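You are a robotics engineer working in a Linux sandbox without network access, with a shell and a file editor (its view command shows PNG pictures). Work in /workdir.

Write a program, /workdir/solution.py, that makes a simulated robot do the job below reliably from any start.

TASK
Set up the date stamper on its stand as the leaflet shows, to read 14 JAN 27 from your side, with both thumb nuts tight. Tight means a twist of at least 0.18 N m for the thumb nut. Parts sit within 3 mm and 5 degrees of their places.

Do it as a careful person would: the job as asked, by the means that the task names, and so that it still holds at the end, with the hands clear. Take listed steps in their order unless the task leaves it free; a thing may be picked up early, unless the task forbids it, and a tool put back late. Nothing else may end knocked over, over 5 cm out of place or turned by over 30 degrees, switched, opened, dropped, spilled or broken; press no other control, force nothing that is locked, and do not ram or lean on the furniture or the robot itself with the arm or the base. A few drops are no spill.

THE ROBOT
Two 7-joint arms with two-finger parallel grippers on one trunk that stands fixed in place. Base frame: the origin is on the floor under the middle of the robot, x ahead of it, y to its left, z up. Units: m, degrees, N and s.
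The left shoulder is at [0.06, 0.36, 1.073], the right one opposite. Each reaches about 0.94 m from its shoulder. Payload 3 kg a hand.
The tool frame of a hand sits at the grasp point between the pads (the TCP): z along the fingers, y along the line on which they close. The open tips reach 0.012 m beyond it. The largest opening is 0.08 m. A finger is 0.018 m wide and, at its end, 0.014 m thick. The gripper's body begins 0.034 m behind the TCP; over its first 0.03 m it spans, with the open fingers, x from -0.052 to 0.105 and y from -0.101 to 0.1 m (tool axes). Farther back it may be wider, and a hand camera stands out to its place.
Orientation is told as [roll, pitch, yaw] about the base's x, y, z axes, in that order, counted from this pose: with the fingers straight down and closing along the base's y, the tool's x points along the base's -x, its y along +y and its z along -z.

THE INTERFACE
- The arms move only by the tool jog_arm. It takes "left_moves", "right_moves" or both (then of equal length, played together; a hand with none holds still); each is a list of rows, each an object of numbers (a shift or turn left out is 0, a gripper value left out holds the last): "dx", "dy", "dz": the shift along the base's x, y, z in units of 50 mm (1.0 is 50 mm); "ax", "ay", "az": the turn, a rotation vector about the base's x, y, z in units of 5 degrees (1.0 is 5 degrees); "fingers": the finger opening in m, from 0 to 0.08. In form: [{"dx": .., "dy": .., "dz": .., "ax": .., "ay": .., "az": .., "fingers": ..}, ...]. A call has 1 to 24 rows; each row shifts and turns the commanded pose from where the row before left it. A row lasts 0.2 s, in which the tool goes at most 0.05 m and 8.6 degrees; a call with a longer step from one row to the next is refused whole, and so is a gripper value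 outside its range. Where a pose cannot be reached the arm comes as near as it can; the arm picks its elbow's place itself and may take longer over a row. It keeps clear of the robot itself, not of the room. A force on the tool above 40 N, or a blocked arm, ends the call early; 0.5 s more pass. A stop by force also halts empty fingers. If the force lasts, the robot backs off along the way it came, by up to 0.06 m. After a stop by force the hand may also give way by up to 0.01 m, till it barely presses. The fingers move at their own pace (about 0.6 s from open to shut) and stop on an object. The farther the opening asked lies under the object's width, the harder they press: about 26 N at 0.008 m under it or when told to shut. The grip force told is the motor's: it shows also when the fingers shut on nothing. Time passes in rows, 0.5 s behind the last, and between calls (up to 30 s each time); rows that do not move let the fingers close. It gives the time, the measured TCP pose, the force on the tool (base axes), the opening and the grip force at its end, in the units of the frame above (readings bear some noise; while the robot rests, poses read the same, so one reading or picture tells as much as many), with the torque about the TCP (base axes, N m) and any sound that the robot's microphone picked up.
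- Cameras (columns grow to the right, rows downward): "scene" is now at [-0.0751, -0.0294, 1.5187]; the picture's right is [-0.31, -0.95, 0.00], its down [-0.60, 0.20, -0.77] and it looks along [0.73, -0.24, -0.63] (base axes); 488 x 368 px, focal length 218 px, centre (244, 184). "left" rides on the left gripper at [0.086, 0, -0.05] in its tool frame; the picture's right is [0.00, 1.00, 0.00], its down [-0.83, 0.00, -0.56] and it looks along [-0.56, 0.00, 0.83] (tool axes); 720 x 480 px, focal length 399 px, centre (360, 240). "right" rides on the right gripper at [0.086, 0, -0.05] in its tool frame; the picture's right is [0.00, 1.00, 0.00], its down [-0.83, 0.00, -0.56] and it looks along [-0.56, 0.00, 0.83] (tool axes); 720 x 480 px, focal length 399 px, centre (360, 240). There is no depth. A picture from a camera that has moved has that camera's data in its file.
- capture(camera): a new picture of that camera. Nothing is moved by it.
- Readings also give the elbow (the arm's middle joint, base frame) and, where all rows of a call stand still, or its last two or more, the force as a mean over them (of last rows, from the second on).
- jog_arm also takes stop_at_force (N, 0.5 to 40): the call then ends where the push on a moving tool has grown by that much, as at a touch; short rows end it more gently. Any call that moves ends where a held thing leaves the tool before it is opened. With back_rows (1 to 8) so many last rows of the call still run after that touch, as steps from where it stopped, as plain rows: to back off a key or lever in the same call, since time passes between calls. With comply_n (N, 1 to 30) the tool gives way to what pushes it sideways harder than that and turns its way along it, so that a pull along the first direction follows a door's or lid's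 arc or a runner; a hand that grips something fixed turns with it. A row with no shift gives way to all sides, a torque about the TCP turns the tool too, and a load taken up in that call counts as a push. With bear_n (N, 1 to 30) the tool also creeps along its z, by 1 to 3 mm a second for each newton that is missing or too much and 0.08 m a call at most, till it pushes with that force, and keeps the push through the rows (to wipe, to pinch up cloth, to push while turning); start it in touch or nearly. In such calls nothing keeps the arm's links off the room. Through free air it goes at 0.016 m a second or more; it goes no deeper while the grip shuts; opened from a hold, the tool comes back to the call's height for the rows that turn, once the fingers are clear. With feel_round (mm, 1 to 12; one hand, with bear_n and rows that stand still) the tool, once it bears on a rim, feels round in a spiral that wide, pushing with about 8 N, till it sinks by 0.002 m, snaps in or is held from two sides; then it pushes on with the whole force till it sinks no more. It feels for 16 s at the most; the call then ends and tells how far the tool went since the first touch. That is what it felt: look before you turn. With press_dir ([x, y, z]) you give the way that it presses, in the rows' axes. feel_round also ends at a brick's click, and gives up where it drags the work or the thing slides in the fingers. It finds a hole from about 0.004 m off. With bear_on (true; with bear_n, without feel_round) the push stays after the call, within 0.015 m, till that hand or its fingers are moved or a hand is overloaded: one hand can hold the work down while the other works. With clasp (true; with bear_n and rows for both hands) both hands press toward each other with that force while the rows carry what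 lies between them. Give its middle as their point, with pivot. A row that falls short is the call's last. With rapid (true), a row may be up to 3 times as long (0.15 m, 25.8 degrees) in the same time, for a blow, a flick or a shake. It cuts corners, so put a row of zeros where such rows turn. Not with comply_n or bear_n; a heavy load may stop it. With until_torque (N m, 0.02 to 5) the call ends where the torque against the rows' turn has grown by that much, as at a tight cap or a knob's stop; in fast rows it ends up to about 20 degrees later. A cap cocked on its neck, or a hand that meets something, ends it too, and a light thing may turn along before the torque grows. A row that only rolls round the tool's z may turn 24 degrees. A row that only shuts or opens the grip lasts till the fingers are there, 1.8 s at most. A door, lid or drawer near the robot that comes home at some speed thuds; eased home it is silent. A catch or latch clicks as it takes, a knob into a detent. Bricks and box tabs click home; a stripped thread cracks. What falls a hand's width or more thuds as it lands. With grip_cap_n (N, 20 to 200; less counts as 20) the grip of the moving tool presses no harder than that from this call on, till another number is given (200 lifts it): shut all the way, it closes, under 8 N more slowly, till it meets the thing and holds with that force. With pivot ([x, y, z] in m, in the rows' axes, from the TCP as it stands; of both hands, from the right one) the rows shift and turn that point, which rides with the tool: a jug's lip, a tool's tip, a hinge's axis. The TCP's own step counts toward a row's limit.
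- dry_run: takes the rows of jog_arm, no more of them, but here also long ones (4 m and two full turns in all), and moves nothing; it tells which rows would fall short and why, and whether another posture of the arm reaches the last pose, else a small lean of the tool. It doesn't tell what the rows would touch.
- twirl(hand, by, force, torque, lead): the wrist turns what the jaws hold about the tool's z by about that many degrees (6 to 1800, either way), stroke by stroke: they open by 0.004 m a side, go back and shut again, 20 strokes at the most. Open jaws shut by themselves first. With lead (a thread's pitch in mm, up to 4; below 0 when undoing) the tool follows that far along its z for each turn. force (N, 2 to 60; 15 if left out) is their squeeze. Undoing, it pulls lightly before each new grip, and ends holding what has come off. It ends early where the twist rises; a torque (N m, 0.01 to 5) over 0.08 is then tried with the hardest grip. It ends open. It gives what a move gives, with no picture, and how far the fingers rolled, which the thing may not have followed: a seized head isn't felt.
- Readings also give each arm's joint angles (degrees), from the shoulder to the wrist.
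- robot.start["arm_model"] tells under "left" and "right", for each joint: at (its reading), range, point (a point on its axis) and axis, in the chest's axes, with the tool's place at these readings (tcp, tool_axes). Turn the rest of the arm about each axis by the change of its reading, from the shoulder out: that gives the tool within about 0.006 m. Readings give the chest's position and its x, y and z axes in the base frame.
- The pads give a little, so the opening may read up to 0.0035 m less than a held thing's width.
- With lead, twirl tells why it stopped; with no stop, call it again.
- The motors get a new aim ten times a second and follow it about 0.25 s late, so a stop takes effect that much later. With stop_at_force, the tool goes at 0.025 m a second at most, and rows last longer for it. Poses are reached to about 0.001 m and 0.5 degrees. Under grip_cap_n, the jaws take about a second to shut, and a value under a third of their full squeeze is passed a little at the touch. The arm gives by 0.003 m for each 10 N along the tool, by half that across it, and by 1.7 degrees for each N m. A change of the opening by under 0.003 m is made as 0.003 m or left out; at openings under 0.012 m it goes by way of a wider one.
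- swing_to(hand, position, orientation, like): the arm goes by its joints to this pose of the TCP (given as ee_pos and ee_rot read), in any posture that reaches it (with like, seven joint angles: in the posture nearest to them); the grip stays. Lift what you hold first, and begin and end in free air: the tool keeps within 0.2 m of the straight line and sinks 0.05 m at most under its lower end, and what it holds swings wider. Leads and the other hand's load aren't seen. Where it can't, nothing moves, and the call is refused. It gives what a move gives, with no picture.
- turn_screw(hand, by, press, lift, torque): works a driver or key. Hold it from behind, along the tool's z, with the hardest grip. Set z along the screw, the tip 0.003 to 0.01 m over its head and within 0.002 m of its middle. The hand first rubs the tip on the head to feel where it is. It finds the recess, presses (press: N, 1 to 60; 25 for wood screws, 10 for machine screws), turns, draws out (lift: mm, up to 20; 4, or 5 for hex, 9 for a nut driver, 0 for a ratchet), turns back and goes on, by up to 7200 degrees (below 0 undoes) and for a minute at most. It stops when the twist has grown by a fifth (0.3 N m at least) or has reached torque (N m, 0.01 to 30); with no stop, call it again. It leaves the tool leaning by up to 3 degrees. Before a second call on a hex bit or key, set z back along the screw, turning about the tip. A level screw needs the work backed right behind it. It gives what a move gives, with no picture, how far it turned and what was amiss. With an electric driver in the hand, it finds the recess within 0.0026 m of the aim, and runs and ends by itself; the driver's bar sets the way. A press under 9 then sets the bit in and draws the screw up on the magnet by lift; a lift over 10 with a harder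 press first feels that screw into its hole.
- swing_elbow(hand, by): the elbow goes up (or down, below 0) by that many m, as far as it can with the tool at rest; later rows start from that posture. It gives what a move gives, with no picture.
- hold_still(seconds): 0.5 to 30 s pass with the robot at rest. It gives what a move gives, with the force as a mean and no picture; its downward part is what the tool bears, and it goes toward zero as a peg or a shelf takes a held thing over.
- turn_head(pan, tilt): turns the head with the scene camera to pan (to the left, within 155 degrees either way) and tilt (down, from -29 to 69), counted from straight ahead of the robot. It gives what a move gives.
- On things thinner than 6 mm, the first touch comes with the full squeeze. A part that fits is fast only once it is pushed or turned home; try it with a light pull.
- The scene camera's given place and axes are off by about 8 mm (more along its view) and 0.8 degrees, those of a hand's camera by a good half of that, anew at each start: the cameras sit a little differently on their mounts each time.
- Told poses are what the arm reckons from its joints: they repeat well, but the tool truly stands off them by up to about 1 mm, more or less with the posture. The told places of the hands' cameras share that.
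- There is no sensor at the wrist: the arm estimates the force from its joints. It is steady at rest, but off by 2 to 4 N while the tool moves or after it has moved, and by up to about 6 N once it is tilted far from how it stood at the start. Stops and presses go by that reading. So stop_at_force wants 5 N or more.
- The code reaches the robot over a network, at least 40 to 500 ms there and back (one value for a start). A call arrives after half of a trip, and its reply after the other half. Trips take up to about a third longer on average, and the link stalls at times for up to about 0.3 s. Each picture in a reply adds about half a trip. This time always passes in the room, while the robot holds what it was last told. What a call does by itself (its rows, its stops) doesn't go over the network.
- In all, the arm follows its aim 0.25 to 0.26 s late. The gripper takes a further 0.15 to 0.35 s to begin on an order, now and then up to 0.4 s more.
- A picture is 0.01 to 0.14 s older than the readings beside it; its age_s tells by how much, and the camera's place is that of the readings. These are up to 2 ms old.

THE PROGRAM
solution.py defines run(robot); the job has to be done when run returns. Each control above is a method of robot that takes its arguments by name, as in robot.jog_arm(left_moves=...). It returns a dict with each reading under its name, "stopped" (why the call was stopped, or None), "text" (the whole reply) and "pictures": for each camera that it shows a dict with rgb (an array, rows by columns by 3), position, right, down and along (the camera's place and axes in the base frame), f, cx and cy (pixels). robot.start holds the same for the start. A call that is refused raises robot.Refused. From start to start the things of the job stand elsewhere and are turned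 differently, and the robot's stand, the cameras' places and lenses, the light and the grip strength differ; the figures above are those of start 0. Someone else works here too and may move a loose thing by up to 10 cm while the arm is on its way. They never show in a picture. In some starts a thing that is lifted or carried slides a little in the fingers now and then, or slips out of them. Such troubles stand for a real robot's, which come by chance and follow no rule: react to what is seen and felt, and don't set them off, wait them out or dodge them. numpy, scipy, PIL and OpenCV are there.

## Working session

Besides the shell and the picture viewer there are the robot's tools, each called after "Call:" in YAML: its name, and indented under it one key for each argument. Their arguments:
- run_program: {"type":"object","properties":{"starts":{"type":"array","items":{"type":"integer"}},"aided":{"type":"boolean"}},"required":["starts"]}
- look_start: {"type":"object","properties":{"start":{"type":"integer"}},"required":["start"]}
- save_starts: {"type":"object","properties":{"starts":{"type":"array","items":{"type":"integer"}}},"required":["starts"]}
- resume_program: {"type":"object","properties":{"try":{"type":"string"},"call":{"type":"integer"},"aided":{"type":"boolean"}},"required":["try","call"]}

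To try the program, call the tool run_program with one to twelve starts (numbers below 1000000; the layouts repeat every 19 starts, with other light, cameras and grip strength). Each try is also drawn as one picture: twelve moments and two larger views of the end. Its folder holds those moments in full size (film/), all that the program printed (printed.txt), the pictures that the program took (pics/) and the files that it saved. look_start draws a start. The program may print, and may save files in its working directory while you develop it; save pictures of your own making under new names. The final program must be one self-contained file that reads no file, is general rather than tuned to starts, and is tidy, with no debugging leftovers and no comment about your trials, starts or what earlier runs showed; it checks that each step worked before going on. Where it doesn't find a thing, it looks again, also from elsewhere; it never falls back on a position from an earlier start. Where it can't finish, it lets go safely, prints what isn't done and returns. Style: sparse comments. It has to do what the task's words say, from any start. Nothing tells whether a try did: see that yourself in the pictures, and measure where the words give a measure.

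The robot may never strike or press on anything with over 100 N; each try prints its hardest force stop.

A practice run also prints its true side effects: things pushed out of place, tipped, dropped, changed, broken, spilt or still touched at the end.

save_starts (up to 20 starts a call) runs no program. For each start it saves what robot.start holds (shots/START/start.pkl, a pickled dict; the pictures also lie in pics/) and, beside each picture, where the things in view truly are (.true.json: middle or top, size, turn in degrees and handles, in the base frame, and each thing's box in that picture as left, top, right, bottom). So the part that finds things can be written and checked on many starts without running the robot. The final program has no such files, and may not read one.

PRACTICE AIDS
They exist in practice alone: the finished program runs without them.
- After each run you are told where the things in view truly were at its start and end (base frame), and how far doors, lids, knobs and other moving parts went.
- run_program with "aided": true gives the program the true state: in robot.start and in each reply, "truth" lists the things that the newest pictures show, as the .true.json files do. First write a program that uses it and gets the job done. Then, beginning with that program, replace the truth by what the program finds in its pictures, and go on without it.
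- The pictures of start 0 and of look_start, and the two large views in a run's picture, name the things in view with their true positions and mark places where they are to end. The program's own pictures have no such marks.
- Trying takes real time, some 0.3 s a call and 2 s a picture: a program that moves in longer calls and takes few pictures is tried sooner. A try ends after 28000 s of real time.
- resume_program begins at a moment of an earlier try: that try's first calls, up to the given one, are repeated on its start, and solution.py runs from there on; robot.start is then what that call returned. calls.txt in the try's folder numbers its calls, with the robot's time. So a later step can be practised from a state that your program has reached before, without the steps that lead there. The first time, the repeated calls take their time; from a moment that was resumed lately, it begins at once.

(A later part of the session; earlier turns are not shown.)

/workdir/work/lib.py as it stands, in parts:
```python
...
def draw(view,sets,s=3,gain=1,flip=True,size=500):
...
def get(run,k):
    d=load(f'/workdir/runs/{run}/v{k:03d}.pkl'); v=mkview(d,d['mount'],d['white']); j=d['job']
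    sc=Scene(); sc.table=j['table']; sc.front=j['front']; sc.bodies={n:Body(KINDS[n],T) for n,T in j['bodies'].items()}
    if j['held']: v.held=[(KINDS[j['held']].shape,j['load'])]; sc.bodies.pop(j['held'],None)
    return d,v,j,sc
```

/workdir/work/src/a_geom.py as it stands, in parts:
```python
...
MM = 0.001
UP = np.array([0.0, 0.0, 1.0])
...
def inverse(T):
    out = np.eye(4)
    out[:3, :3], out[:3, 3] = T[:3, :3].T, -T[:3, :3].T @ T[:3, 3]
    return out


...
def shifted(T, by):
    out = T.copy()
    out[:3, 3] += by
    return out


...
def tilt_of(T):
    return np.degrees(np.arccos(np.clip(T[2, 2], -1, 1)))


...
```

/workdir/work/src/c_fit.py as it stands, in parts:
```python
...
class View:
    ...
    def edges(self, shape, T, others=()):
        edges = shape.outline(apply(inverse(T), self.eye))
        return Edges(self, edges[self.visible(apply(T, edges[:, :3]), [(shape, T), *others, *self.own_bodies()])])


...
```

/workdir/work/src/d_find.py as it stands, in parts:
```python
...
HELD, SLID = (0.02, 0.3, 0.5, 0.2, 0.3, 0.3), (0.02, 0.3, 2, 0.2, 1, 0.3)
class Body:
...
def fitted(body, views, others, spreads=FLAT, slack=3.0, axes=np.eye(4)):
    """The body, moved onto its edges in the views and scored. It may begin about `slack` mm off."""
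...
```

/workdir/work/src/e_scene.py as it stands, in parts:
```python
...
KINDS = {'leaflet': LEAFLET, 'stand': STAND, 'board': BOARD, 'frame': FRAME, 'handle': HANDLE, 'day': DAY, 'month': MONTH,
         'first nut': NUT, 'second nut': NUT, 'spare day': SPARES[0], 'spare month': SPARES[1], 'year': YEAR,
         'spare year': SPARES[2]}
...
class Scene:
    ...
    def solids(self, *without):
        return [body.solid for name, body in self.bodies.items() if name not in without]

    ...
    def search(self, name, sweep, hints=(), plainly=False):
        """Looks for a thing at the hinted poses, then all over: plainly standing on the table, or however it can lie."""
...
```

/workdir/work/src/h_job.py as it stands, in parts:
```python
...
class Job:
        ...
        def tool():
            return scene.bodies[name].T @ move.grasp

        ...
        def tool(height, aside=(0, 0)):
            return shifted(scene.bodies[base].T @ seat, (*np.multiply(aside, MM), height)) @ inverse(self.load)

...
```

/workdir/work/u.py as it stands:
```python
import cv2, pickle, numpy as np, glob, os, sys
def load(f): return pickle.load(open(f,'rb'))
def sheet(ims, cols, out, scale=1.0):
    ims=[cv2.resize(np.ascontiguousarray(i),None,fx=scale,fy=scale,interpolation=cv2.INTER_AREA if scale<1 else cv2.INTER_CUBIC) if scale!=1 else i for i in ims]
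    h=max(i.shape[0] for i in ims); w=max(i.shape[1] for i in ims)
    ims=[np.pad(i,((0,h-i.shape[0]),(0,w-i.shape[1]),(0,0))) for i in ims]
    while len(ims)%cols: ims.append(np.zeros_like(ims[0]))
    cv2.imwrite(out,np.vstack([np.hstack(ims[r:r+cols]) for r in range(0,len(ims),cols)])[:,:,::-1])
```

```bash
cd /workdir/work; cat src/h_job.py
```

```text
# ---------------------------------------------------------------- the job

# Places of the tool (x, y, z, pitch, yaw) from which the table is looked over.
SURVEY = [(0.6, -0.58, 0.96, 12, 0), (0.6, -0.33, 0.96, 12, 0), (0.6, -0.08, 0.96, 12, 0), (0.7, -0.2, 0.96, 0, 80),
          (0.74, -0.08, 0.98, 0, 0), (0.74, -0.33, 0.98, 0, 0), (0.74, -0.58, 0.98, 0, 0), (0.7, -0.38, 0.96, 0, -80)]
SECOND_SURVEY = [(0.66, -0.68, 0.94, 0, 0), (0.66, -0.46, 0.94, 0, 0), (0.66, -0.24, 0.94, 0, 0), (0.66, 0.0, 0.94, 0, 0),
                 (0.68, -0.05, 0.96, 0, 100), (0.72, -0.25, 0.96, 0, 180), (0.72, -0.5, 0.96, 0, 180), (0.68, -0.55, 0.96, 0, -70)]
LEFT_SURVEY = [(0.58, 0.12, 0.97, 6, -60), (0.6, 0.04, 0.96, 12, 0), (0.64, 0.0, 0.96, 0, -40), (0.6, -0.06, 0.96, 0, -80),
               (0.56, -0.1, 0.96, 6, -10)]
NUT_GRIP, NUT_OPENING, PITCH = 17.5 * MM, 38 * MM, 1.0 * MM
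TIGHT, THINNEST = 0.18, 2 * MM
ROUNDS, PATIENCE = 30, 4


class Job:
    def __init__(self, robot):
        self.scene = Scene()
        self.right, self.left = Hand(robot, 'right'), Hand(robot, 'left')
        self.hand, self.held, self.load = self.right, None, None
        self.tight, self.round = set(), 0

    # ------------------------------------------------------------ seeing

    def views_from(self, places):
        """Pictures from about those places, a little differently in each round."""
        views, vary = [], (0, 1, -1)[self.round % 3]
        for x, y, z, pitch, yaw in places:
            tool = pose((x - 0.015 * abs(vary), y + 0.015 * vary, z), pitch=pitch, yaw=yaw + 8 * vary) @ TOOL_DOWN
            self.travel(tool, None if self.held else 0.08)
            views.append(self.hand.look())
            views[-1].held = [(KINDS[self.held].shape, self.load)] if self.held else []
        return views

    def seat_camera(self, views):
        pads = pad_edges(views)
        seat = seat_camera(pads)
        self.hand.mount[:], self.hand.white[:] = nudged(CAMERA_MOUNT, seat), table_colour(views, self.scene.table)
        self.hand.calibrated = True
        log(self.hand.side, 'camera', seat, self.hand.white)  #dbg
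        return pads, seat

    def first_stock(self, views):
        """Calibrates the right camera on its fingers and on the larger things, and finds everything."""
        scene = self.scene
        pads, seat = self.seat_camera(views)
        sweep = Sweep(views, *WORKPLACE)
        for name in 'stand', 'board', 'frame', 'handle':
            scene.search(name, sweep, plainly=True)
        self.hand.mount[:] = calibrate(scene, views, pads, seat)
        scene.bodies.clear()
        sweep.cache.clear()
        scene.find_front(sweep)
        scene.take_stock(views)
        self.hand.mount[:] = calibrate(scene, views, pads, seat)

    def look_round(self):
        """Brings the picture of the table up to date, with the hands empty."""
        self.withdraw()
        if self.hand is self.left and self.held:
            self.set_down()
        self.use(self.right)
        views = self.views_from(SURVEY)
        if self.right.calibrated:
            self.scene.take_stock(views, self.held)
        else:
            self.first_stock(views)
        if self.missing(SURE):
            self.scene.take_stock(views + self.views_from(SECOND_SURVEY), self.held)
        if self.held:
            self.set_down()
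        dump(self.scene)  #dbg
        if self.missing():
            raise Stuck('not found: ' + ', '.join(self.missing()))

    def missing(self, least=0.0):
        seen = [name for name, body in self.scene.bodies.items() if body.score >= least]
        return [name for name in ('stand', 'leaflet', *SEATS) if name not in seen and name != self.held]

    def look(self):
        """A picture, from which the pose of the held part in the fingers is corrected."""
        view = self.hand.look()
        if self.held:
            seen = in_fingers(Body(KINDS[self.held], view.tool @ self.load), view, self.scene.solids(self.held))
            log('    held', seen.score, (inverse(view.tool) @ seen.T - self.load)[:3, 3] / MM, angle_between(seen.T, view.tool @ self.load))  #dbg
            if seen.score < LIKELY:
                raise Surprise(f'the {self.held} has slipped in the fingers')
            self.load = inverse(view.tool) @ seen.T
            view.held = [(seen.kind.shape, self.load)]
        return view

    def sight(self, name, slack=3.0, askew=False):
        """Corrects a thing's pose from close by, and makes sure that it has stayed about where it was."""
        before = self.scene.bodies[name]
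        if not self.scene.confirm(name, [self.look()], slack, askew=askew):
            self.scene.doubted.append(before.middle)
            raise Surprise(f'the {name} is not where it was')
        now = self.scene.bodies[name]
        if np.linalg.norm(now.middle - before.middle) > 8 * MM or name not in NUTS and angle_between(now.T, before.T) > 15:
            raise Surprise(f'the {name} has moved')

    # ------------------------------------------------------------ moving

    def load_points(self):
        return apply(self.load, KINDS[self.held].shape.skin) if self.held else np.zeros((0, 3))

    def travel(self, target, opening=None):
        """Goes up, across and down, no higher than the things on the way ask. A load stays low while it can."""
        hand = self.hand
        relief = self.scene.relief(8 * MM, cautious=True)
        if np.linalg.norm((target - hand.aim)[:2, 3]) > 20 * MM:
            relief.z = np.maximum(relief.z, self.scene.table + (28 if self.held else 48) * MM)
        way = np.array([hand.aim, *hand.path(hand.aim, target, 6 * MM, 3)])
        gaps = hand.gaps(way, max(hand.opening, opening or 0), [relief], self.load_points())[0]
        heights = way[:, 2, 3] - gaps + 12 * MM
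        low = max(heights[0], hand.aim[2, 3])
        free = np.argmax(heights > low + 4 * MM) - 3
        if self.held and free > 0 and np.linalg.norm((way[free] - hand.aim)[:2, 3]) > 40 * MM:
            hand.rise(low)
            hand.move(at_height(way[free], low), step=0.03)
            self.travel(target)
        elif gaps.min() > 8 * MM:
            hand.move(target, opening)
        else:
            hand.rise(heights.max())
            hand.move(at_height(target, max(heights.max(), target[2, 3])), opening, 0.03 if self.held else 0.045)
            if heights.max() > target[2, 3]:
                hand.move(target, step=0.02)

    def still_holding(self):
        if self.held:
            self.hand.jog([STILL] * 6)
            self.held = self.held if self.hand.opening > THINNEST else None
        return self.held is not None

    def withdraw(self):
        """Lets go of what is not carried, and rises clear of the table."""
        hand = self.hand
        if not self.still_holding() and THINNEST < hand.opening < 0.07:
            hand.grip(hand.opening + LEAST_GAP)
        hand.move(at_height(hand.tool, max(0.88, hand.tool[2, 3])), step=0.02)

    def use(self, hand):
        """Parks the other arm, and has this one's camera ready."""
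        if hand is not self.hand:
            self.travel(self.hand.home)
            self.hand = hand
        if hand is self.left and not hand.calibrated:
            self.seat_camera(self.views_from(LEFT_SURVEY))

    def above(self, tool, name):
        """The tool raised till its fingers are well over the thing."""
        top = apply(self.scene.bodies[name].T, KINDS[name].shape.skin)[:, 2].max()
        return shifted(tool, UP * max(top + 28 * MM - tool[2, 3], 20 * MM))

    # ------------------------------------------------------------ handling

    def seize(self, name, move):
        hand, scene = self.hand, self.scene

        def tool():
            return scene.bodies[name].T @ move.grasp

        relief = scene.relief(4 * MM, name)
        opening = next((w for w in move.width + np.array([26, 20, 14]) * MM
                        if hand.gaps(tool()[None], w, [relief])[0, 0] > MM), move.width + 2 * LEAST_GAP)
        hand.shunned.append((tool(), 4))
        self.travel(self.above(tool(), name), opening)
        self.sight(name, askew=tilt_of(scene.bodies[name].T) > 3)
        hand.move(self.above(tool(), name))
        hand.descend(tool(), name, 4 * MM)
        self.sight(name)
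        hand.move(tool())
        hand.grip(0)
        log('  grip', hand.opening / MM, hand.reply[hand.side + '_finger_force'], hand.force)  #dbg

    def rescue(self, name, move):
        """Brings a part into the open, where it has to be found anew."""
        hand = self.hand
        self.seize(name, move)
        self.held, self.load = name, inverse(hand.tool) @ self.scene.bodies.pop(name).T
        hand.move(shifted(hand.aim, 0.09 * UP), step=12 * MM)
        if self.still_holding():
            self.set_down()
        self.scene.bodies.pop(name, None)
        raise Surprise(f'the {name} was hemmed in')

    def pick(self, name, move):
        hand, scene = self.hand, self.scene
        self.seize(name, move)
        body = fitted(scene.bodies[name], [hand.look()], scene.solids(name), slack=2)
        log('  in hand', body.score, (move.grasp @ inverse(hand.tool) @ body.T)[:3, 3] / MM, angle_between(body.T @ move.grasp, hand.tool))  #dbg
        if abs(hand.opening - move.width) > 4.5 * MM or body.score < LIKELY:
            raise Surprise(f'the fingers missed the {name}')
        del scene.bodies[name], hand.shunned[-1]
        self.held, self.load, grasp = name, inverse(hand.tool) @ body.T, hand.aim
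        try:
            hand.move(shifted(grasp, 15 * MM * UP), step=8 * MM)
            self.look()
        except Surprise:
            if self.still_holding():
                hand.feel(grasp)
            self.held, scene.bodies[name] = None, body
            raise

    def let_go(self, name, place):
        """Opens and rises, and sees whether the part has come to rest at that place."""
        hand = self.hand
        hand.grip(hand.opening + 2 * LEAST_GAP)
        self.held, self.scene.bodies[name] = None, Body(KINDS[name], place)
        hand.move(self.above(hand.aim, name), step=12 * MM)
        self.sight(name, askew=True)

    def put_down(self, tool, place, leeway=14 * MM):
        hand, shape = self.hand, KINDS[self.held].shape
        self.travel(shifted(tool, (leeway + 4 * MM) * UP))
        lowest = apply(tool, np.r_[self.load_points(), FINGER * (1, 0, 1)])[:, 2].min()
        if hand.feel(shifted(tool, (self.scene.table - lowest - 3 * MM) * UP)) > leeway:
            raise Surprise(f'something is in the way of the {self.held}')
        log('  down', (hand.tool - tool)[:3, 3] / MM, hand.force)  #dbg
        self.let_go(self.held, shifted(place, (apply(hand.tool @ self.load, shape.middle) - apply(place, shape.middle)) * (1, 1, 0)))

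    def set_down(self):
        """Puts the held part on a free spot of the table, tilted as it is."""
        hand, scene, load = self.hand, self.scene, self.load_points()
        tools = []
        for spot in scene.free_spots(self.held, hand.tool[:3, 3], [hand.shoulder]):
            for yaw in range(0, 360, 15):
                points = apply(pose(yaw=yaw) @ hand.aim, load)
                tools.append(shifted(pose(yaw=yaw) @ hand.aim, np.r_[spot - points[:, :2].mean(0), scene.table - points[:, 2].min()]))
        tools = np.reshape(tools, (-1, 4, 4))
        gaps = hand.gaps(tools, hand.opening + 2 * LEAST_GAP, [scene.relief(m * MM, cautious=True) for m in (3, 12, 25)], load)
        costs = np.where(gaps[0] > -3 * MM, hand.strain(tools) + (gaps < -3 * MM).sum(0) + abs(hand.twist(tools)) / 200, np.inf)
        if not np.isfinite(costs).any():
            raise Surprise(f'there is no room to put the {self.held} down')
        place = tools[costs.argmin()] @ self.load
        if tilt_of(place) < 12:
            place = pose((*place[:2, 3], scene.table), yaw=heading(place[:, 0]))
        self.put_down(tools[costs.argmin()], place, leeway=0.07)

    def insert(self, goal):
        """Brings the held part home, trying a little aside where it catches."""
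        hand, scene, name = self.hand, self.scene, self.held
        base, entry = SEATS[name].base, SEATS[name].entry * MM
        depth, arc = 0, 0
        if name in NUTS:
            depth = THREAD_START
            start, arc = hand.free_arc(goal[:3, 3] + (depth + NUT_GRIP) * UP, NUT_OPENING, scene.relief(8 * MM, cautious=True))
            goal = pose(goal[:3, 3], yaw=heading((start @ self.load)[:, 0]))
        seat = inverse(scene.bodies[base].T) @ goal

        def tool(height, aside=(0, 0)):
            return shifted(scene.bodies[base].T @ seat, (*np.multiply(aside, MM), height)) @ inverse(self.load)

        self.travel(tool(entry + 15 * MM))
        self.sight(base)
        for aside in (0, 0), (0, 0), (0.7, 0), (-0.7, 0), (0, 0.7), (0, -0.7):
            hand.move(tool(entry + 3 * MM, aside), step=8 * MM)
            self.sight(base, slack=1.5)
            hand.move(tool(entry + 1.5 * MM, aside), step=8 * MM)
            hand.feel(tool(depth - 3.5 * MM, aside))
            log('  sunk', (hand.tool - tool(depth))[:3, 3] / MM, hand.force)  #dbg
            home = hand.tool[2, 3] - tool(depth)[2, 3] < 2 * MM
            if name in NUTS:
                self.start_thread(home, arc)
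            if home or name in NUTS:
                break
        else:
            raise Surprise(f'the {name} does not go home')
        self.let_go(name, shifted(scene.bodies[base].T @ seat, (depth - PITCH * arc / 360) * UP))
        if not scene.sits(name):
            raise Surprise(f'the {name} does not sit right')

    def start_thread(self, centred, arc):
        """A nut that has touched its stud is never lifted again: the stamper might come with it."""
        hand, self.held = self.hand, None
        if not centred:
            hand.jog([STILL] * 3, bear_n=10, feel_round=4)
            log('  felt round', hand.reply['text'][:600], (hand.tool - hand.aim)[:3, 3] / MM)  #dbg
            hand.aim = hand.tool
        hand.grip(0)
        hand.play(sink(3 * MM) + roll(arc, 12) + [STILL])

    def plan(self, name, goals, direct=True):
        """The next move for a part, of those that the robot confirms to be in reach."""
        for _ in range(8):
            move = plan_move(self.scene, name, goals, self.right, self.left, direct)
            if move is None and direct:
                move = plan_rescue(self.scene, name, (self.right, self.left))
            if move is None:
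                return None
            self.use(move.arm)
            tool = self.scene.bodies[name].T @ move.grasp
            over, beyond = shifted(tool, 0.06 * UP), shifted(move.tool, 0.04 * UP)
            if not move.arm.reaches([over, tool]):
                move.arm.shunned.append((tool, np.inf))
            elif not move.arm.reaches([over, beyond, move.tool]):
                move.arm.shunned.append((move.tool, np.inf))
            else:
                return move
        return None

    def carry(self, name, move):
        log(name.upper(), move.cost, move.arm.side, 'lean', 180 - tilt_of(self.scene.bodies[name].T @ move.grasp), 180 - tilt_of(move.tool), 'seat' if move.final else 'RESCUE' if move.place is None else move.place[:3, 3])  #dbg
        if move.place is None:
            return self.rescue(name, move)
        self.pick(name, move)
        if move.final:
            self.insert(move.place)
        else:
            self.put_down(move.tool, move.place)

    def move_aside(self, name, goals):
        move = self.plan(name, goals, direct=False)
        if move:
            self.carry(name, move)

    def uncover(self):
        """Takes the handle off a block that does not sit, and the blocks too off a frame that does not."""
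        scene = self.scene
        if not all(map(scene.sits, BLOCKS)) and not any(map(scene.lies_on_frame, NUTS)):
            for name in ['handle'] if scene.sits('frame') else ['handle', *BLOCKS]:
                if scene.lies_on_frame(name):
                    self.move_aside(name, scene.goals(name))

    def prepare(self):
        """Moves those parts to a roomier place that the growing stamper would hem in."""
        for name in SEATS:
            future = copy.copy(self.scene)
            future.bodies = dict(self.scene.bodies)
            for earlier in itertools.takewhile(lambda part: part != name, SEATS):
                if not future.sits(earlier):
                    future.bodies[earlier] = Body(KINDS[earlier], future.goals(earlier)[0])
            if not self.scene.sits(name) and plan_move(future, name, future.goals(name), self.right, self.left) is None:
                self.move_aside(name, future.goals(name))

    def fit(self, name):
        for _ in range(6):
            if self.scene.sits(name):
                return
            move = self.plan(name, self.scene.goals(name))
            if move is None:
                raise Stuck(f'there is no way to take the {name} to its place')
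            self.carry(name, move)
        raise Surprise(f'the {name} is not in its place')

    # ------------------------------------------------------------ the nuts

    def straddle(self, name, descent=0.0):
        """Sets the open fingers round a nut on its stud; tells how far they can roll from there."""
        hand, scene = self.hand, self.scene
        point = scene.bodies[name].T[:3, 3] + NUT_GRIP * UP
        start, arc = hand.free_arc(point - descent * UP, NUT_OPENING, scene.relief(8 * MM, name, cautious=True))
        if arc < 30:
            raise Surprise(f'there is no room to turn the {name}')
        start = shifted(start, descent * UP)
        if np.linalg.norm((start - hand.aim)[:3, 3]) > 5 * MM or angle_between(start, hand.aim) > 5:
            self.travel(shifted(start, 22 * MM * UP), NUT_OPENING)
            self.sight('frame')
        hand.descend(shifted(start, scene.bodies[name].T[:3, 3] + NUT_GRIP * UP - point), name)
        return arc

    def gauge(self, name, arc):
        """Finds a nut on its stud from both ends of a roll; tells its height over its seat."""
        hand, scene = self.hand, self.scene
        views = [hand.look()]
        hand.play(roll(min(arc, 90)) + [STILL] * 2)
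        views.append(hand.look())
        hand.play(roll(-min(arc, 90)))
        nut = max((fitted(Body(NUT, shifted(scene.bodies[name].T, z * MM * UP)), views, scene.solids(name),
                          (1.5, 1.5, 2, 0.02, 0.02, 0.02), 1.5) for z in (0, 2, -2, 4)), key=lambda body: body.score)
        if nut.score < LIKELY or not scene.confirm('frame', views, 1.5):
            raise Surprise(f'the {name} is not on its stud')
        scene.bodies[name] = nut
        log('  gauge', nut.score, nut.T[:3, 3] / MM, 'over seat', (nut.T - scene.goals(name)[0])[2, 3] / MM, 'arc', arc)  #dbg
        return (nut.T - scene.goals(name)[0])[2, 3]

    def run_down(self, name):
        """Turns a nut down till it all but meets the plate; any farther would tip the handle while the other is off."""
        hand, scene = self.hand, self.scene
        arc = self.straddle(name)
        for _ in range(6):
            descent = min(self.gauge(name, arc) - 0.5 * MM, 4.5 * MM)
            if descent < 0.4 * MM:
                return
            arc = self.straddle(name, descent)
            strokes = int(np.ceil(descent / PITCH * 360 / arc))
            for _ in range(strokes):
                angle = descent / PITCH * 360 / strokes
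                hand.play([{'fingers': 0.0}] + sink(3 * MM + descent / strokes) + roll(angle) + [STILL] + sink(-3 * MM)
                          + [{'fingers': NUT_OPENING}] + roll(-angle))
            scene.bodies[name].T = shifted(scene.bodies[name].T, -descent * UP)
        raise Surprise(f'the {name} does not run down')

    def stroke(self, name, angle):
        """One slow turn of a nut at full grip, bearing down so that the frame stays in its cradles.

        Tells whether the pads slipped, which lets the hand sink, and the twists read on the way there and back."""
        hand = self.hand
        hand.play([{'fingers': 0.0}] + sink(6 * MM))
        if abs(hand.opening - 26 * MM) > 4.5 * MM:
            raise Surprise(f'the fingers missed the {name}')
        height = hand.tool[2, 3]
        loaded = hand.torques(angle, 9, 5)
        sunk = height - hand.tool[2, 3]
        hand.play(sink(-6 * MM) + [{'fingers': NUT_OPENING}])
        idle = hand.torques(-angle, 4, 12)
        log('  stroke', np.array(loaded), 'idle', np.array(idle), 'sunk', sunk / MM)  #dbg
        return sunk > 1.8 * MM, loaded, idle

    def tighten(self, name):
        """Turns till the pads have slipped for three strokes. The twist peaks as they ride over the knurl."""
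        self.tight.discard(name)
        self.gauge(name, self.straddle(name))
        angle, strokes = min(self.straddle(name), 85), []
        for _ in range(16):
            strokes.append(self.stroke(name, angle))
            slipped, loaded, idle = zip(*strokes[-3:])
            log('  twist', np.percentile(loaded, 80) - np.median(idle))  #dbg
            if sum(slipped) == 3 and np.percentile(loaded, 80) - np.median(idle) >= TIGHT:
                self.tight.add(name)
                return
        raise Surprise(f'the {name} does not get tight')

    # ------------------------------------------------------------ the whole

    def inspect(self, names):
        scene = self.scene
        x, y, _ = scene.bodies['stand'].middle
        views = self.views_from([(x - 0.04, y + side * 0.04, scene.table + 0.17, 0, side * 35) for side in (-1, 0, 1)])
        for name in 'stand', 'frame', *names:
            if not scene.confirm(name, views, askew=name in SEATS) or name in SEATS and not scene.sits(name):
                raise Surprise(f'the {name} has left its place')

    def assemble(self):
        self.uncover()
        self.prepare()
        for name in SEATS:
            if name == 'handle' and not self.scene.sits(name):
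                self.inspect(BLOCKS)
            self.fit(name)
            if name in NUTS:
                self.use(self.right)
                self.run_down(name)
        for name in NUTS[1], NUTS[0], NUTS[1]:
            self.tighten(name)
        self.inspect(['handle', *NUTS])

    def leave(self):
        """Puts down what is still held, and parks the arm."""
        for step in self.withdraw, lambda: self.held and self.set_down(), self.withdraw, lambda: self.travel(self.hand.home):
            with contextlib.suppress(Surprise):
                step()

    def work(self):
        self.left.move(self.left.home)
        stuck = 0
        for self.round in range(ROUNDS):
            try:
                self.look_round()
                return self.assemble()
            except (Surprise, self.hand.robot.Refused) as surprise:
                print('Trouble:', surprise)
                log('SURPRISE', surprise)  #dbg
                stuck = stuck + 1 if isinstance(surprise, Stuck) else 0
                if stuck == PATIENCE:
                    return
                if self.round >= MAX_ROUNDS: break  #dbg


def run(robot):
    job = Job(robot)
    before(job)  #dbg
    job.work()
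    job.leave()
    undone = [f'the {name} is not seated' for name in SEATS if not job.scene.sits(name)]
    undone += [f'the {name} is not tight' for name in NUTS if name not in job.tight]
    print('Not done: ' + '; '.join(undone) if undone else 'The stamper is set up, and both nuts are tight.')
```

```bash
cd /workdir/work; cat src/g_hand.py; cat t15.py; cat ov2.py; cat lib.py; cat dbg.py; cat t14.py
```

```text
# ---------------------------------------------------------------- moving and looking

STILL = {'dx': 0.0}


class Surprise(Exception):
    """Things are not as they were believed to be."""


class Stuck(Surprise):
    """A part is missing, or lies where it cannot be taken."""


class Hand(Arm):
    """An arm at work. `tool` is its measured pose, `aim` the commanded one."""

    def __init__(self, robot, side):
        super().__init__(side)
        self.robot = robot
        self.mount, self.white, self.calibrated = CAMERA_MOUNT.copy(), np.ones(3, np.float32), False
        self.home = pose((0.45, 0.45 * self.sign, 1.06)) @ TOOL_DOWN
        self.note(robot.start)
        self.aim = self.tool

    def note(self, reply):
        self.tool = pose(reply[self.side + '_ee_pos'], *reply[self.side + '_ee_rot']) @ TOOL_DOWN
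        self.opening = reply[self.side + '_grip_width']
        self.torque = reply[self.side + '_wrist_torque'][2]
        self.stopped = reply.get('stopped')
        self.reply, self.force = reply, np.array(reply[self.side + '_force'])  #dbg

    def rows(self, poses):
        steps = [np.r_[(b - a)[:3, 3] / 0.05, Rotation.from_matrix(b[:3, :3] @ a[:3, :3].T).as_rotvec(degrees=True) / 5]
                 for a, b in zip([self.aim, *poses], poses)]
        return [dict(zip(('dx', 'dy', 'dz', 'ax', 'ay', 'az'), map(float, step))) for step in steps]

    def jog(self, rows, **options):
        """Plays the rows, and tells whether they ran to their end."""
        for k in range(0, len(rows), 24):
            self.note(self.robot.jog_arm(**{self.side + '_moves': rows[k:k + 24]}, **options))
            if self.stopped:
                if 'as much as was asked' not in self.stopped: log('  STOPPED:', self.stopped, self.tool[:3, 3] / MM, self.force)  #dbg
                self.aim = self.tool
                return False
        for row in rows:
            self.aim = shifted(self.aim, [0.05 * row.get(key, 0) for key in ('dx', 'dy', 'dz')])
            spin = Rotation.from_rotvec([5 * row.get(key, 0) for key in ('ax', 'ay', 'az')], degrees=True)
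            self.aim[:3, :3] = spin.as_matrix() @ self.aim[:3, :3]
        return True

    def play(self, rows):
        if not self.jog(rows):
            raise Surprise(f'the arm was stopped ({self.stopped})')

    def move(self, target, opening=None, step=0.045):
        """Goes through free air and comes to rest."""
        for _ in range(2):
            rows = self.rows(self.path(self.aim, target, step)) + [STILL] * 2
            if opening is not None:
                rows[0]['fingers'] = float(opening)
            self.play(rows)
            miss = (self.tool - target)[:3, 3]
            if np.linalg.norm(miss) < 1.5 * MM and angle_between(target, self.tool) < 1:
                self.aim = shifted(target, 0.3 * miss)
                return
            log('  short by', miss / MM, angle_between(target, self.tool), self.reply[self.side + '_joint angles'], self.force)  #dbg
            self.aim = self.tool
        if np.linalg.norm(miss) > 3 * MM or angle_between(target, self.tool) > 2:
            self.shunned.append((target, np.inf))
            raise Surprise('the arm fell short')

    def rise(self, height):
        if height > self.aim[2, 3]:
            self.move(at_height(self.aim, height), step=0.025)

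    def feel(self, target, step=2.2 * MM, near=5 * MM):
        """Goes on slowly, and stops where it is held up near the target or twice running; tells how far it stayed short."""
        for _ in range(2):
            if self.jog(self.rows(self.path(self.aim, target, step)) + [STILL] * 2, stop_at_force=7):
                break
            if np.linalg.norm((target - self.tool)[:3, 3]) > 4.5 * MM or near < 5 * MM: log('  felt', (self.tool - target)[:3, 3] / MM, self.force)  #dbg
            if np.linalg.norm((target - self.tool)[:3, 3]) < near:
                break
        return np.linalg.norm((target - self.tool)[:3, 3])

    def descend(self, target, name, step=2.2 * MM):
        if self.feel(target, step, near=2 * MM) > 2 * MM:
            if self.stopped:
                raise Surprise(f'the hand met something on its way down to the {name}')
            log('  late', (self.tool - target)[:3, 3] / MM, self.force)  #dbg
            self.move(target)

    def grip(self, opening):
        """Takes any push off the tool, then moves the fingers."""
        relax = self.rows(self.path(self.aim, self.tool)) if np.linalg.norm((self.aim - self.tool)[:3, 3]) > MM else []
        self.jog(relax + [{'fingers': float(opening)}, STILL, STILL])

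    def torques(self, angle, steps, pace):
        """Rolls in steps, and reads the twist after each."""
        read = []
        for _ in range(steps):
            self.play(roll(angle / steps, pace))
            read.append(self.torque)
        return read

    def reaches(self, poses):
        way = [T for a, b in zip([self.aim, *poses], poses) for T in self.path(a, b, 0.25, 50)]
        text = self.robot.dry_run(**{self.side + '_moves': self.rows(way)[:24]})['text']
        if 'fall short' in text: log('  dry run', text[:300])  #dbg
        return 'fall short' not in text

    def look(self):
        picture = self.robot.capture(camera=self.side)['pictures'][self.side]
        keep(picture, self)  #dbg
        return View(picture, self.tool, self.opening, self.mount, self.white)


def sink(depth):
    return [{'dz': -float(depth) / 0.05}, STILL]


def roll(angle, step=22.5):
    """Rows that turn the upright tool clockwise."""
    count = int(np.ceil(abs(angle) / step))
    return [{'az': -float(angle) / count / 5}] * count
from lib import *
import re
def log(*a): pass
n=0;tt=0
for f in sorted(glob.glob('/workdir/runs/02[4-9]*/log.txt')):
    run=f.split('/')[-2]
    for l in open(f):
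        m=re.match(r'v(\d+)\s+held ([\d.]+) \[.*?\] ([\d.]+) ([\d.]+) \[(.*?)\] ([\d.]+)',l)
        if not m: continue
        k,s0,s1,ang=int(m[1]),float(m[2]),float(m[4]),float(m[6])
        if s0>0.6 and s1<s0+0.03 and k%4: continue
        d,v,j,sc=get(run,k); name=j['held']; v.held=[]; kind=KINDS[name]; T=v.tool@j['load']; others=sc.solids(name)
        t=time.time(); b=in_fingers(Body(kind,T),v,others); tt+=time.time()-t; n+=1
        dz=((b.middle-apply(T,kind.shape.middle))/MM)[2]
        if abs(dz)>1.2 or b.score<0.45 or angle_between(b.T,T)>1.5 or s1>s0+0.1: print(run[-7:],k,name,f'lean {180-tilt_of(v.tool):.0f} was {s0} {s1} now {b.score:.2f} credit {credit(b,[v],others):.2f} dz {dz:.1f} {angle_between(b.T,T):.0f}°',flush=True)
print(n,tt/n)
from lib import *
ims=[]
for a in sys.argv[1:]:
    run,k=a.split(':'); d,v,j,sc=get(run,int(k)); name=j['held']
    j2=load(f'/workdir/runs/{run}/v{int(k)+1:03d}.pkl')['job']
    L=j2['load'] if j2['held']==name else j['load']
    v.held=[]; b=Body(KINDS[name],v.tool@L)
    e=v.edges(*b.solid,sc.solids(name)).search(inverse(v.camera)@b.T,4)
    im=np.zeros((400,400,3),np.uint8); q=draw(v,[e],s=3,size=400,gain=1.5); im[:q.shape[0],:q.shape[1]]=q[:400,:400]; cv2.putText(im,a[-12:],(5,390),0,0.6,(255,255,0),2); ims.append(im)
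sheet(ims,3,'v0.png',1)
from u import *
import time
for f in sorted(glob.glob('/workdir/work/src/*.py')): exec(compile(open(f).read(),f,'exec'))
np.set_printoptions(precision=2,suppress=True,linewidth=170)
def mkview(d,mount,white=None):
    T=np.eye(4); T[:3,:3]=d['R']; T[:3,3]=d['p']
    return View(d['pic'],T,d.get('w',0.08),mount,white)
def draw(view,sets,s=3,gain=1,flip=True,size=500):
    uv=np.vstack([e.uv for e in sets])
    lo=np.maximum(uv.min(0)-10,0).astype(int); hi=np.minimum(uv.max(0)+10,view.size).astype(int)
    s=min(s,size/(hi-lo).max())
    im=np.clip(cv2.resize(view.rgb[lo[1]:hi[1],lo[0]:hi[0]].astype(np.uint8),None,fx=s,fy=s,interpolation=cv2.INTER_CUBIC)*float(gain),0,255).astype(np.uint8)
    for e in sets:
        w=(e.weights*np.exp(-0.5*e.offsets**2)).max(1)
        for p,wi in zip(e.uv,w):
            q=((p-lo+0.5)*s-0.5)*16
            cv2.circle(im,(int(q[0]),int(q[1])),14,(0,255,0) if wi>0.25 else (255,0,255),-1,cv2.LINE_AA,4)
    return im[::-1,::-1] if flip else im
def truth_of(s):
    out=[]
    for f in glob.glob(f'/workdir/shots/{s%19}/pics/*.true.json'):
        import json
        j=json.load(open(f)); j=j['things'] if isinstance(j,dict) and 'things' in j else j
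        for t in j:
            if not any(o['name']==t['name'] and o['centre']==t['centre'] for o in out): out.append(t)
    return out

def table_white(V):
    g=np.stack(np.meshgrid(np.arange(.6,.8,.01),np.arange(-.75,0.1,.01),[.73]),-1).reshape(-1,3)
    W=np.vstack([v.sample(v.project(g[v.visible(g,v.own_bodies())])) for v in V]); b=W.mean(1,keepdims=True)+1
    return (np.median(W/b,0)*np.median(b)).astype(np.float32)
def log(*a): print(*a)
def get(run,k):
    d=load(f'/workdir/runs/{run}/v{k:03d}.pkl'); v=mkview(d,d['mount'],d['white']); j=d['job']
    sc=Scene(); sc.table=j['table']; sc.front=j['front']; sc.bodies={n:Body(KINDS[n],T) for n,T in j['bodies'].items()}
    if j['held']: v.held=[(KINDS[j['held']].shape,j['load'])]; sc.bodies.pop(j['held'],None)
    return d,v,j,sc


import pickle as _pickle
np.set_printoptions(precision=2, suppress=True, linewidth=200)
_count = [0]
_file = open('log.txt', 'w')


def log(*args):
    print(*[f'{a:.2f}' if isinstance(a, (float, np.floating)) else a for a in args], flush=True, file=_file)


def keep(picture, hand):
    _pickle.dump(dict(pic=picture, p=hand.tool[:3, 3], R=hand.tool[:3, :3], w=hand.opening, mount=hand.mount.copy(), white=hand.white.copy(),
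                      side=hand.side, truth=hand.reply.get('truth'), job=state()), open('v%03d.pkl' % _count[0], 'wb'))
    _count[0] += 1


_job = []


def state():
    if not _job:
        return None
    j = _job[0]
    return dict(table=j.scene.table, front=j.scene.front, bodies={n: b.T.copy() for n, b in j.scene.bodies.items()}, held=j.held, load=j.load)


def dump(scene):
    _pickle.dump((scene.table, scene.front, {n: b.T for n, b in scene.bodies.items()}, scene.clutter), open('scene.pkl', 'wb'))
    log('table', scene.table * 1000, 'front', scene.front, *[f'{n} {b.score:.2f};' for n, b in scene.bodies.items()])


_init = Job.__init__


def _new(self, robot):
    _init(self, robot)
    _job[:] = [self]


Job.__init__ = _new
_log = log


def log(*args):
    _log(f'v{_count[0] - 1}', *args)


MAX_ROUNDS = 16


def before(job):
    pass
from lib import *
import re
def log(*a): pass
for f in sorted(glob.glob('/workdir/runs/02[4-9]*/log.txt')):
    run=f.split('/')[-2]
    for l in open(f):
        m=re.match(r'v(\d+)\s+held ([\d.]+) \[.*?\] ([\d.]+) ([\d.]+) \[(.*?)\] ([\d.]+)',l)
        if not m: continue
        k,s0,s1,ang=int(m[1]),float(m[2]),float(m[4]),float(m[6]); sh=np.linalg.norm(np.array(m[5].split(),float))
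        if not (s1>s0+0.03 and (ang>2.5 or sh>1.5) or s0<0.45): continue
        d,v,j,sc=get(run,k); name=j['held']; v.held=[]; kind=KINDS[name]; T=v.tool@j['load']; others=sc.solids(name)
        H=[fitted(Body(kind,T),[v],others,(0.02,0.3,0.5,0.2,0.3,0.3),1.0,v.tool), fitted(Body(kind,T),[v],others,(0.02,0.3,4,0.2,3,0.3),4.0,v.tool)]
        H+=[fitted(Body(kind,shifted(T,-z*MM*UP)),[v],others,(0.02,0.3,2,0.2,1,0.3),2.0,v.tool) for z in (3,6,9,12)]
        print(run[-7:],k,name,f'lean {180-tilt_of(v.tool):.0f}',*[f"| {b.score:.2f}"+(f" L{legibility(b,[v],others,0.3)[0]:.2f}" if kind.ink is not None else '')+f" {((b.middle-apply(T,kind.shape.middle))/MM)[2]:.1f} {angle_between(b.T,T):.0f}°" for b in H])
```

```bash
cd /workdir; ls runs | tail -40; grep -n "held\|SURPRISE" runs/030_start77/log.txt | head -60
```

```text
025_start51
026_start39
026_start41
026_start57
026_start58
026_start59
026_start60
027_start61
027_start62
027_start63
027_start64
027_start65
027_start66
028_start44
028_start63
028_start67
028_start68
028_start69
028_start70
029_start71
029_start72
029_start73
029_start74
029_start75
029_start76
030_start77
030_start78
030_start79
030_start80
030_start81
030_start82
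031_start57
032_start57
033_start71
034_start57
035_start57
036_start71
037_start57
038_start71
039_start57
8:v11     held 0.66 [-0.1  -0.05 -0.11] 0.42
9:v12     held 0.74 [ 0.1   0.03 -0.13] 0.27
11:v13     held 0.76 [ 0.03  0.02 -0.03] 0.18
20:v18     held 0.64 [ 0.05 -0.08  0.03] 0.25
30:v23     held 0.61 [-0.02 -0.02 -0.05] 0.08
31:v24     held 0.66 [ 0.15 -0.09 -0.05] 0.56
33:v25     held 0.62 [ 0.06 -0.04  0.02] 0.24
42:v30     held 0.66 [-0.01 -0.04 -0.04] 0.07
43:v31     held 0.64 [ 0.16 -0.11  0.12] 0.60
45:v32     held 0.65 [ 0.08 -0.02  0.01] 0.32
54:v37     held 0.61 [ 0.13 -0.01 -0.01] 0.48
55:v38     held 0.56 [ 0.07 -0.14  0.08] 0.27
57:v39     held 0.61 [0.06 0.02 0.05] 0.25
71:v47     held 0.70 [-0.02 -0.    0.05] 0.05
72:v48     held 0.30 [-0.34  0.1   1.21] 0.77
73:v48 SURPRISE the handle has slipped in the fingers
101:v64     held 0.77 [-0.01  0.02  0.05] 0.08
102:v65     held 0.70 [-0.01  0.05 -0.11] 0.10
104:v66     held 0.71 [ 0.01 -0.01 -0.  ] 0.02
113:v71     held 0.64 [-0.02  0.   -0.15] 0.23
114:v71   STOPPED: stopped in row 4 (right hand): the held thing left the tool; the commanded pose is now the measured one [ 725.2 -469.8  843.3] [-0.6  1.9 -0.2]
115:v71 SURPRISE the arm was stopped (stopped in row 4 (right hand): the held thing left the tool; the commanded pose is now the measured one)
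134:v83     held 0.49 [-0.01 -0.02  0.02] 0.14
142:v88     held 0.62 [-0.03  0.06 -0.2 ] 0.28
143:v88   STOPPED: stopped in row 6 (right hand): the held thing left the tool; the commanded pose is now the measured one [ 751.2 -465.2  869.3] [ 0.5  1.5 -1.6]
144:v88 SURPRISE the arm was stopped (stopped in row 6 (right hand): the held thing left the tool; the commanded pose is now the measured one)
163:v100     held 0.57 [ 0.05  0.   -0.39] 0.42
171:v105     held 0.60 [-0.01 -0.09  0.09] 0.12
179:v110     held 0.56 [-0.01 -0.52 -0.26] 0.09
187:v115     held 0.65 [-0.04  0.03 -0.23] 0.37
188:v116     held 0.71 [ 0.04 -0.   -0.42] 0.40
190:v117     held 0.71 [ 0.03 -0.02 -0.01] 0.24
206:v129     held 0.64 [-0.03  0.01 -0.16] 0.29
207:v130     held 0.74 [ 0.02  0.04 -0.43] 0.17
209:v131     held 0.73 [ 0.03 -0.01  0.02] 0.23
```

```bash
cd /workdir/work; grep -n "held\|SURPRISE" ../runs/030_start81/log.txt | grep -B3 -A3 SURPRISE; cat > t18.py <<'E'
from lib import *
def log(*a): pass
ims=[]
for run,k in [('030_start77',48),('030_start81',54)]:
    d,v,j,sc=get(run,k); name=j['held']; v.held=[]; kind=KINDS[name]; T=v.tool@j['load']; others=sc.solids(name)
    H=[fitted(Body(kind,T),[v],others,HELD,1.0,v.tool), fitted(Body(kind,T),[v],others,(0.02,0.3,4,0.2,3,0.3),4.0,v.tool), fitted(Body(kind,T),[v],others,(4,4,4,8,8,8),4.0,v.tool)]
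    H+=[fitted(Body(kind,shifted(T,-z*MM*UP)),[v],others,SLID,2.0,v.tool) for z in (3,6,9,12,15)]
    H+=[fitted(Body(kind,shifted(T,-z*MM*UP)),[v],others,(2,0.3,2,0.2,4,0.3),2.0,v.tool) for z in (3,6,9,12,15)]
    print(run,k,name,180-tilt_of(v.tool))
    for b in H:
        D=inverse(v.tool)@b.T@inverse(j['load'])
        print(f"  {b.score:.2f}",(inverse(v.tool)@b.T-j['load'])[:3,3]/MM,Rotation.from_matrix(D[:3,:3]).as_rotvec(degrees=True))
    for b in H[0],max(H,key=lambda b:b.score):
        e=v.edges(*b.solid,others).search(inverse(v.camera)@b.T,4)
        im=np.zeros((500,500,3),np.uint8); q=draw(v,[e],s=3,size=500,gain=1.5); im[:q.shape[0],:q.shape[1]]=q[:500,:500]; ims.append(im)
sheet(ims,2,'v0.png',1)
E
python3 t18.py
```

```text
80:v52     held 0.75 [ 0.09 -0.   -0.09] 0.16
81:v53     held 0.69 [-0.05  0.05 -0.  ] 0.17
83:v54     held 0.32 [-0.24  0.1   1.  ] 0.92
84:v54 SURPRISE the handle has slipped in the fingers
111:v70     held 0.74 [ 0.05 -0.02 -0.07] 0.19
112:v71     held 0.69 [-0.04  0.08  0.01] 0.21
114:v72     held 0.70 [-0.    0.   -0.03] 0.07
030_start77 48 handle 0.10000000000019327
  0.30 [-0.34  0.1   1.21] [-0.08 -0.73  0.23]
  0.32 [1.02 0.16 1.86] [-0.26  2.17  1.08]
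  0.69 [-0.19  0.02  1.52] [ 0.13 -0.26  4.15]
  0.32 [1.09 0.17 1.9 ] [-0.28  2.32  1.16]
  0.33 [1.46 0.19 2.1 ] [-0.38  3.13  1.02]
  0.22 [0.02 0.18 5.43] [-0.17  0.07  0.11]
  0.19 [0.05 0.27 8.99] [ 0.08  0.16 -0.56]
  0.13 [-0.13 -0.08 15.64] [ 0.03 -0.23 -0.2 ]
  0.36 [2.11 0.03 1.45] [-0.17  2.94  1.4 ]
  0.35 [ 2.41 -0.07  1.41] [-0.25 -0.7   1.23]
  0.32 [3.13 0.02 1.45] [-0.15 -0.45  0.67]
  0.21 [-1.89  0.11  9.88] [ 0.13 -7.45 -0.57]
  0.15 [-3.1   0.22 18.94] [-0.09 -4.98 -0.45]
030_start81 54 handle 0.22360670693089446
  0.32 [-0.24  0.1   1.  ] [-0.32 -0.52  0.69]
  0.31 [-0.36  0.1   1.28] [-0.27 -0.77  0.53]
  0.71 [0.3  0.1  0.99] [-0.23 -0.35  4.03]
  0.31 [0.25 0.13 1.66] [-0.18  0.55 -0.22]
  0.27 [ 0.4  -0.18  2.95] [-0.06  0.89  0.94]
  0.21 [-0.3   0.05  6.75] [ 0.2  -0.56 -0.37]
  0.18 [-0.05 -0.04 13.72] [-0.04 -0.02 -0.1 ]
  0.22 [-0.5   0.68 15.75] [-0.34 -0.95 -0.  ]
  0.30 [0.7  0.16 1.1 ] [-0.23 -1.11  0.13]
  0.36 [2.61 0.13 1.02] [-0.28 -1.99  1.42]
  0.31 [3.56 0.07 1.33] [-0.19 -1.76  0.49]
  0.16 [-2.7  -0.06 12.48] [ 0.   -5.76  0.22]
  0.23 [-3.3   0.17 17.66] [-0.11 -5.98  0.16]
```

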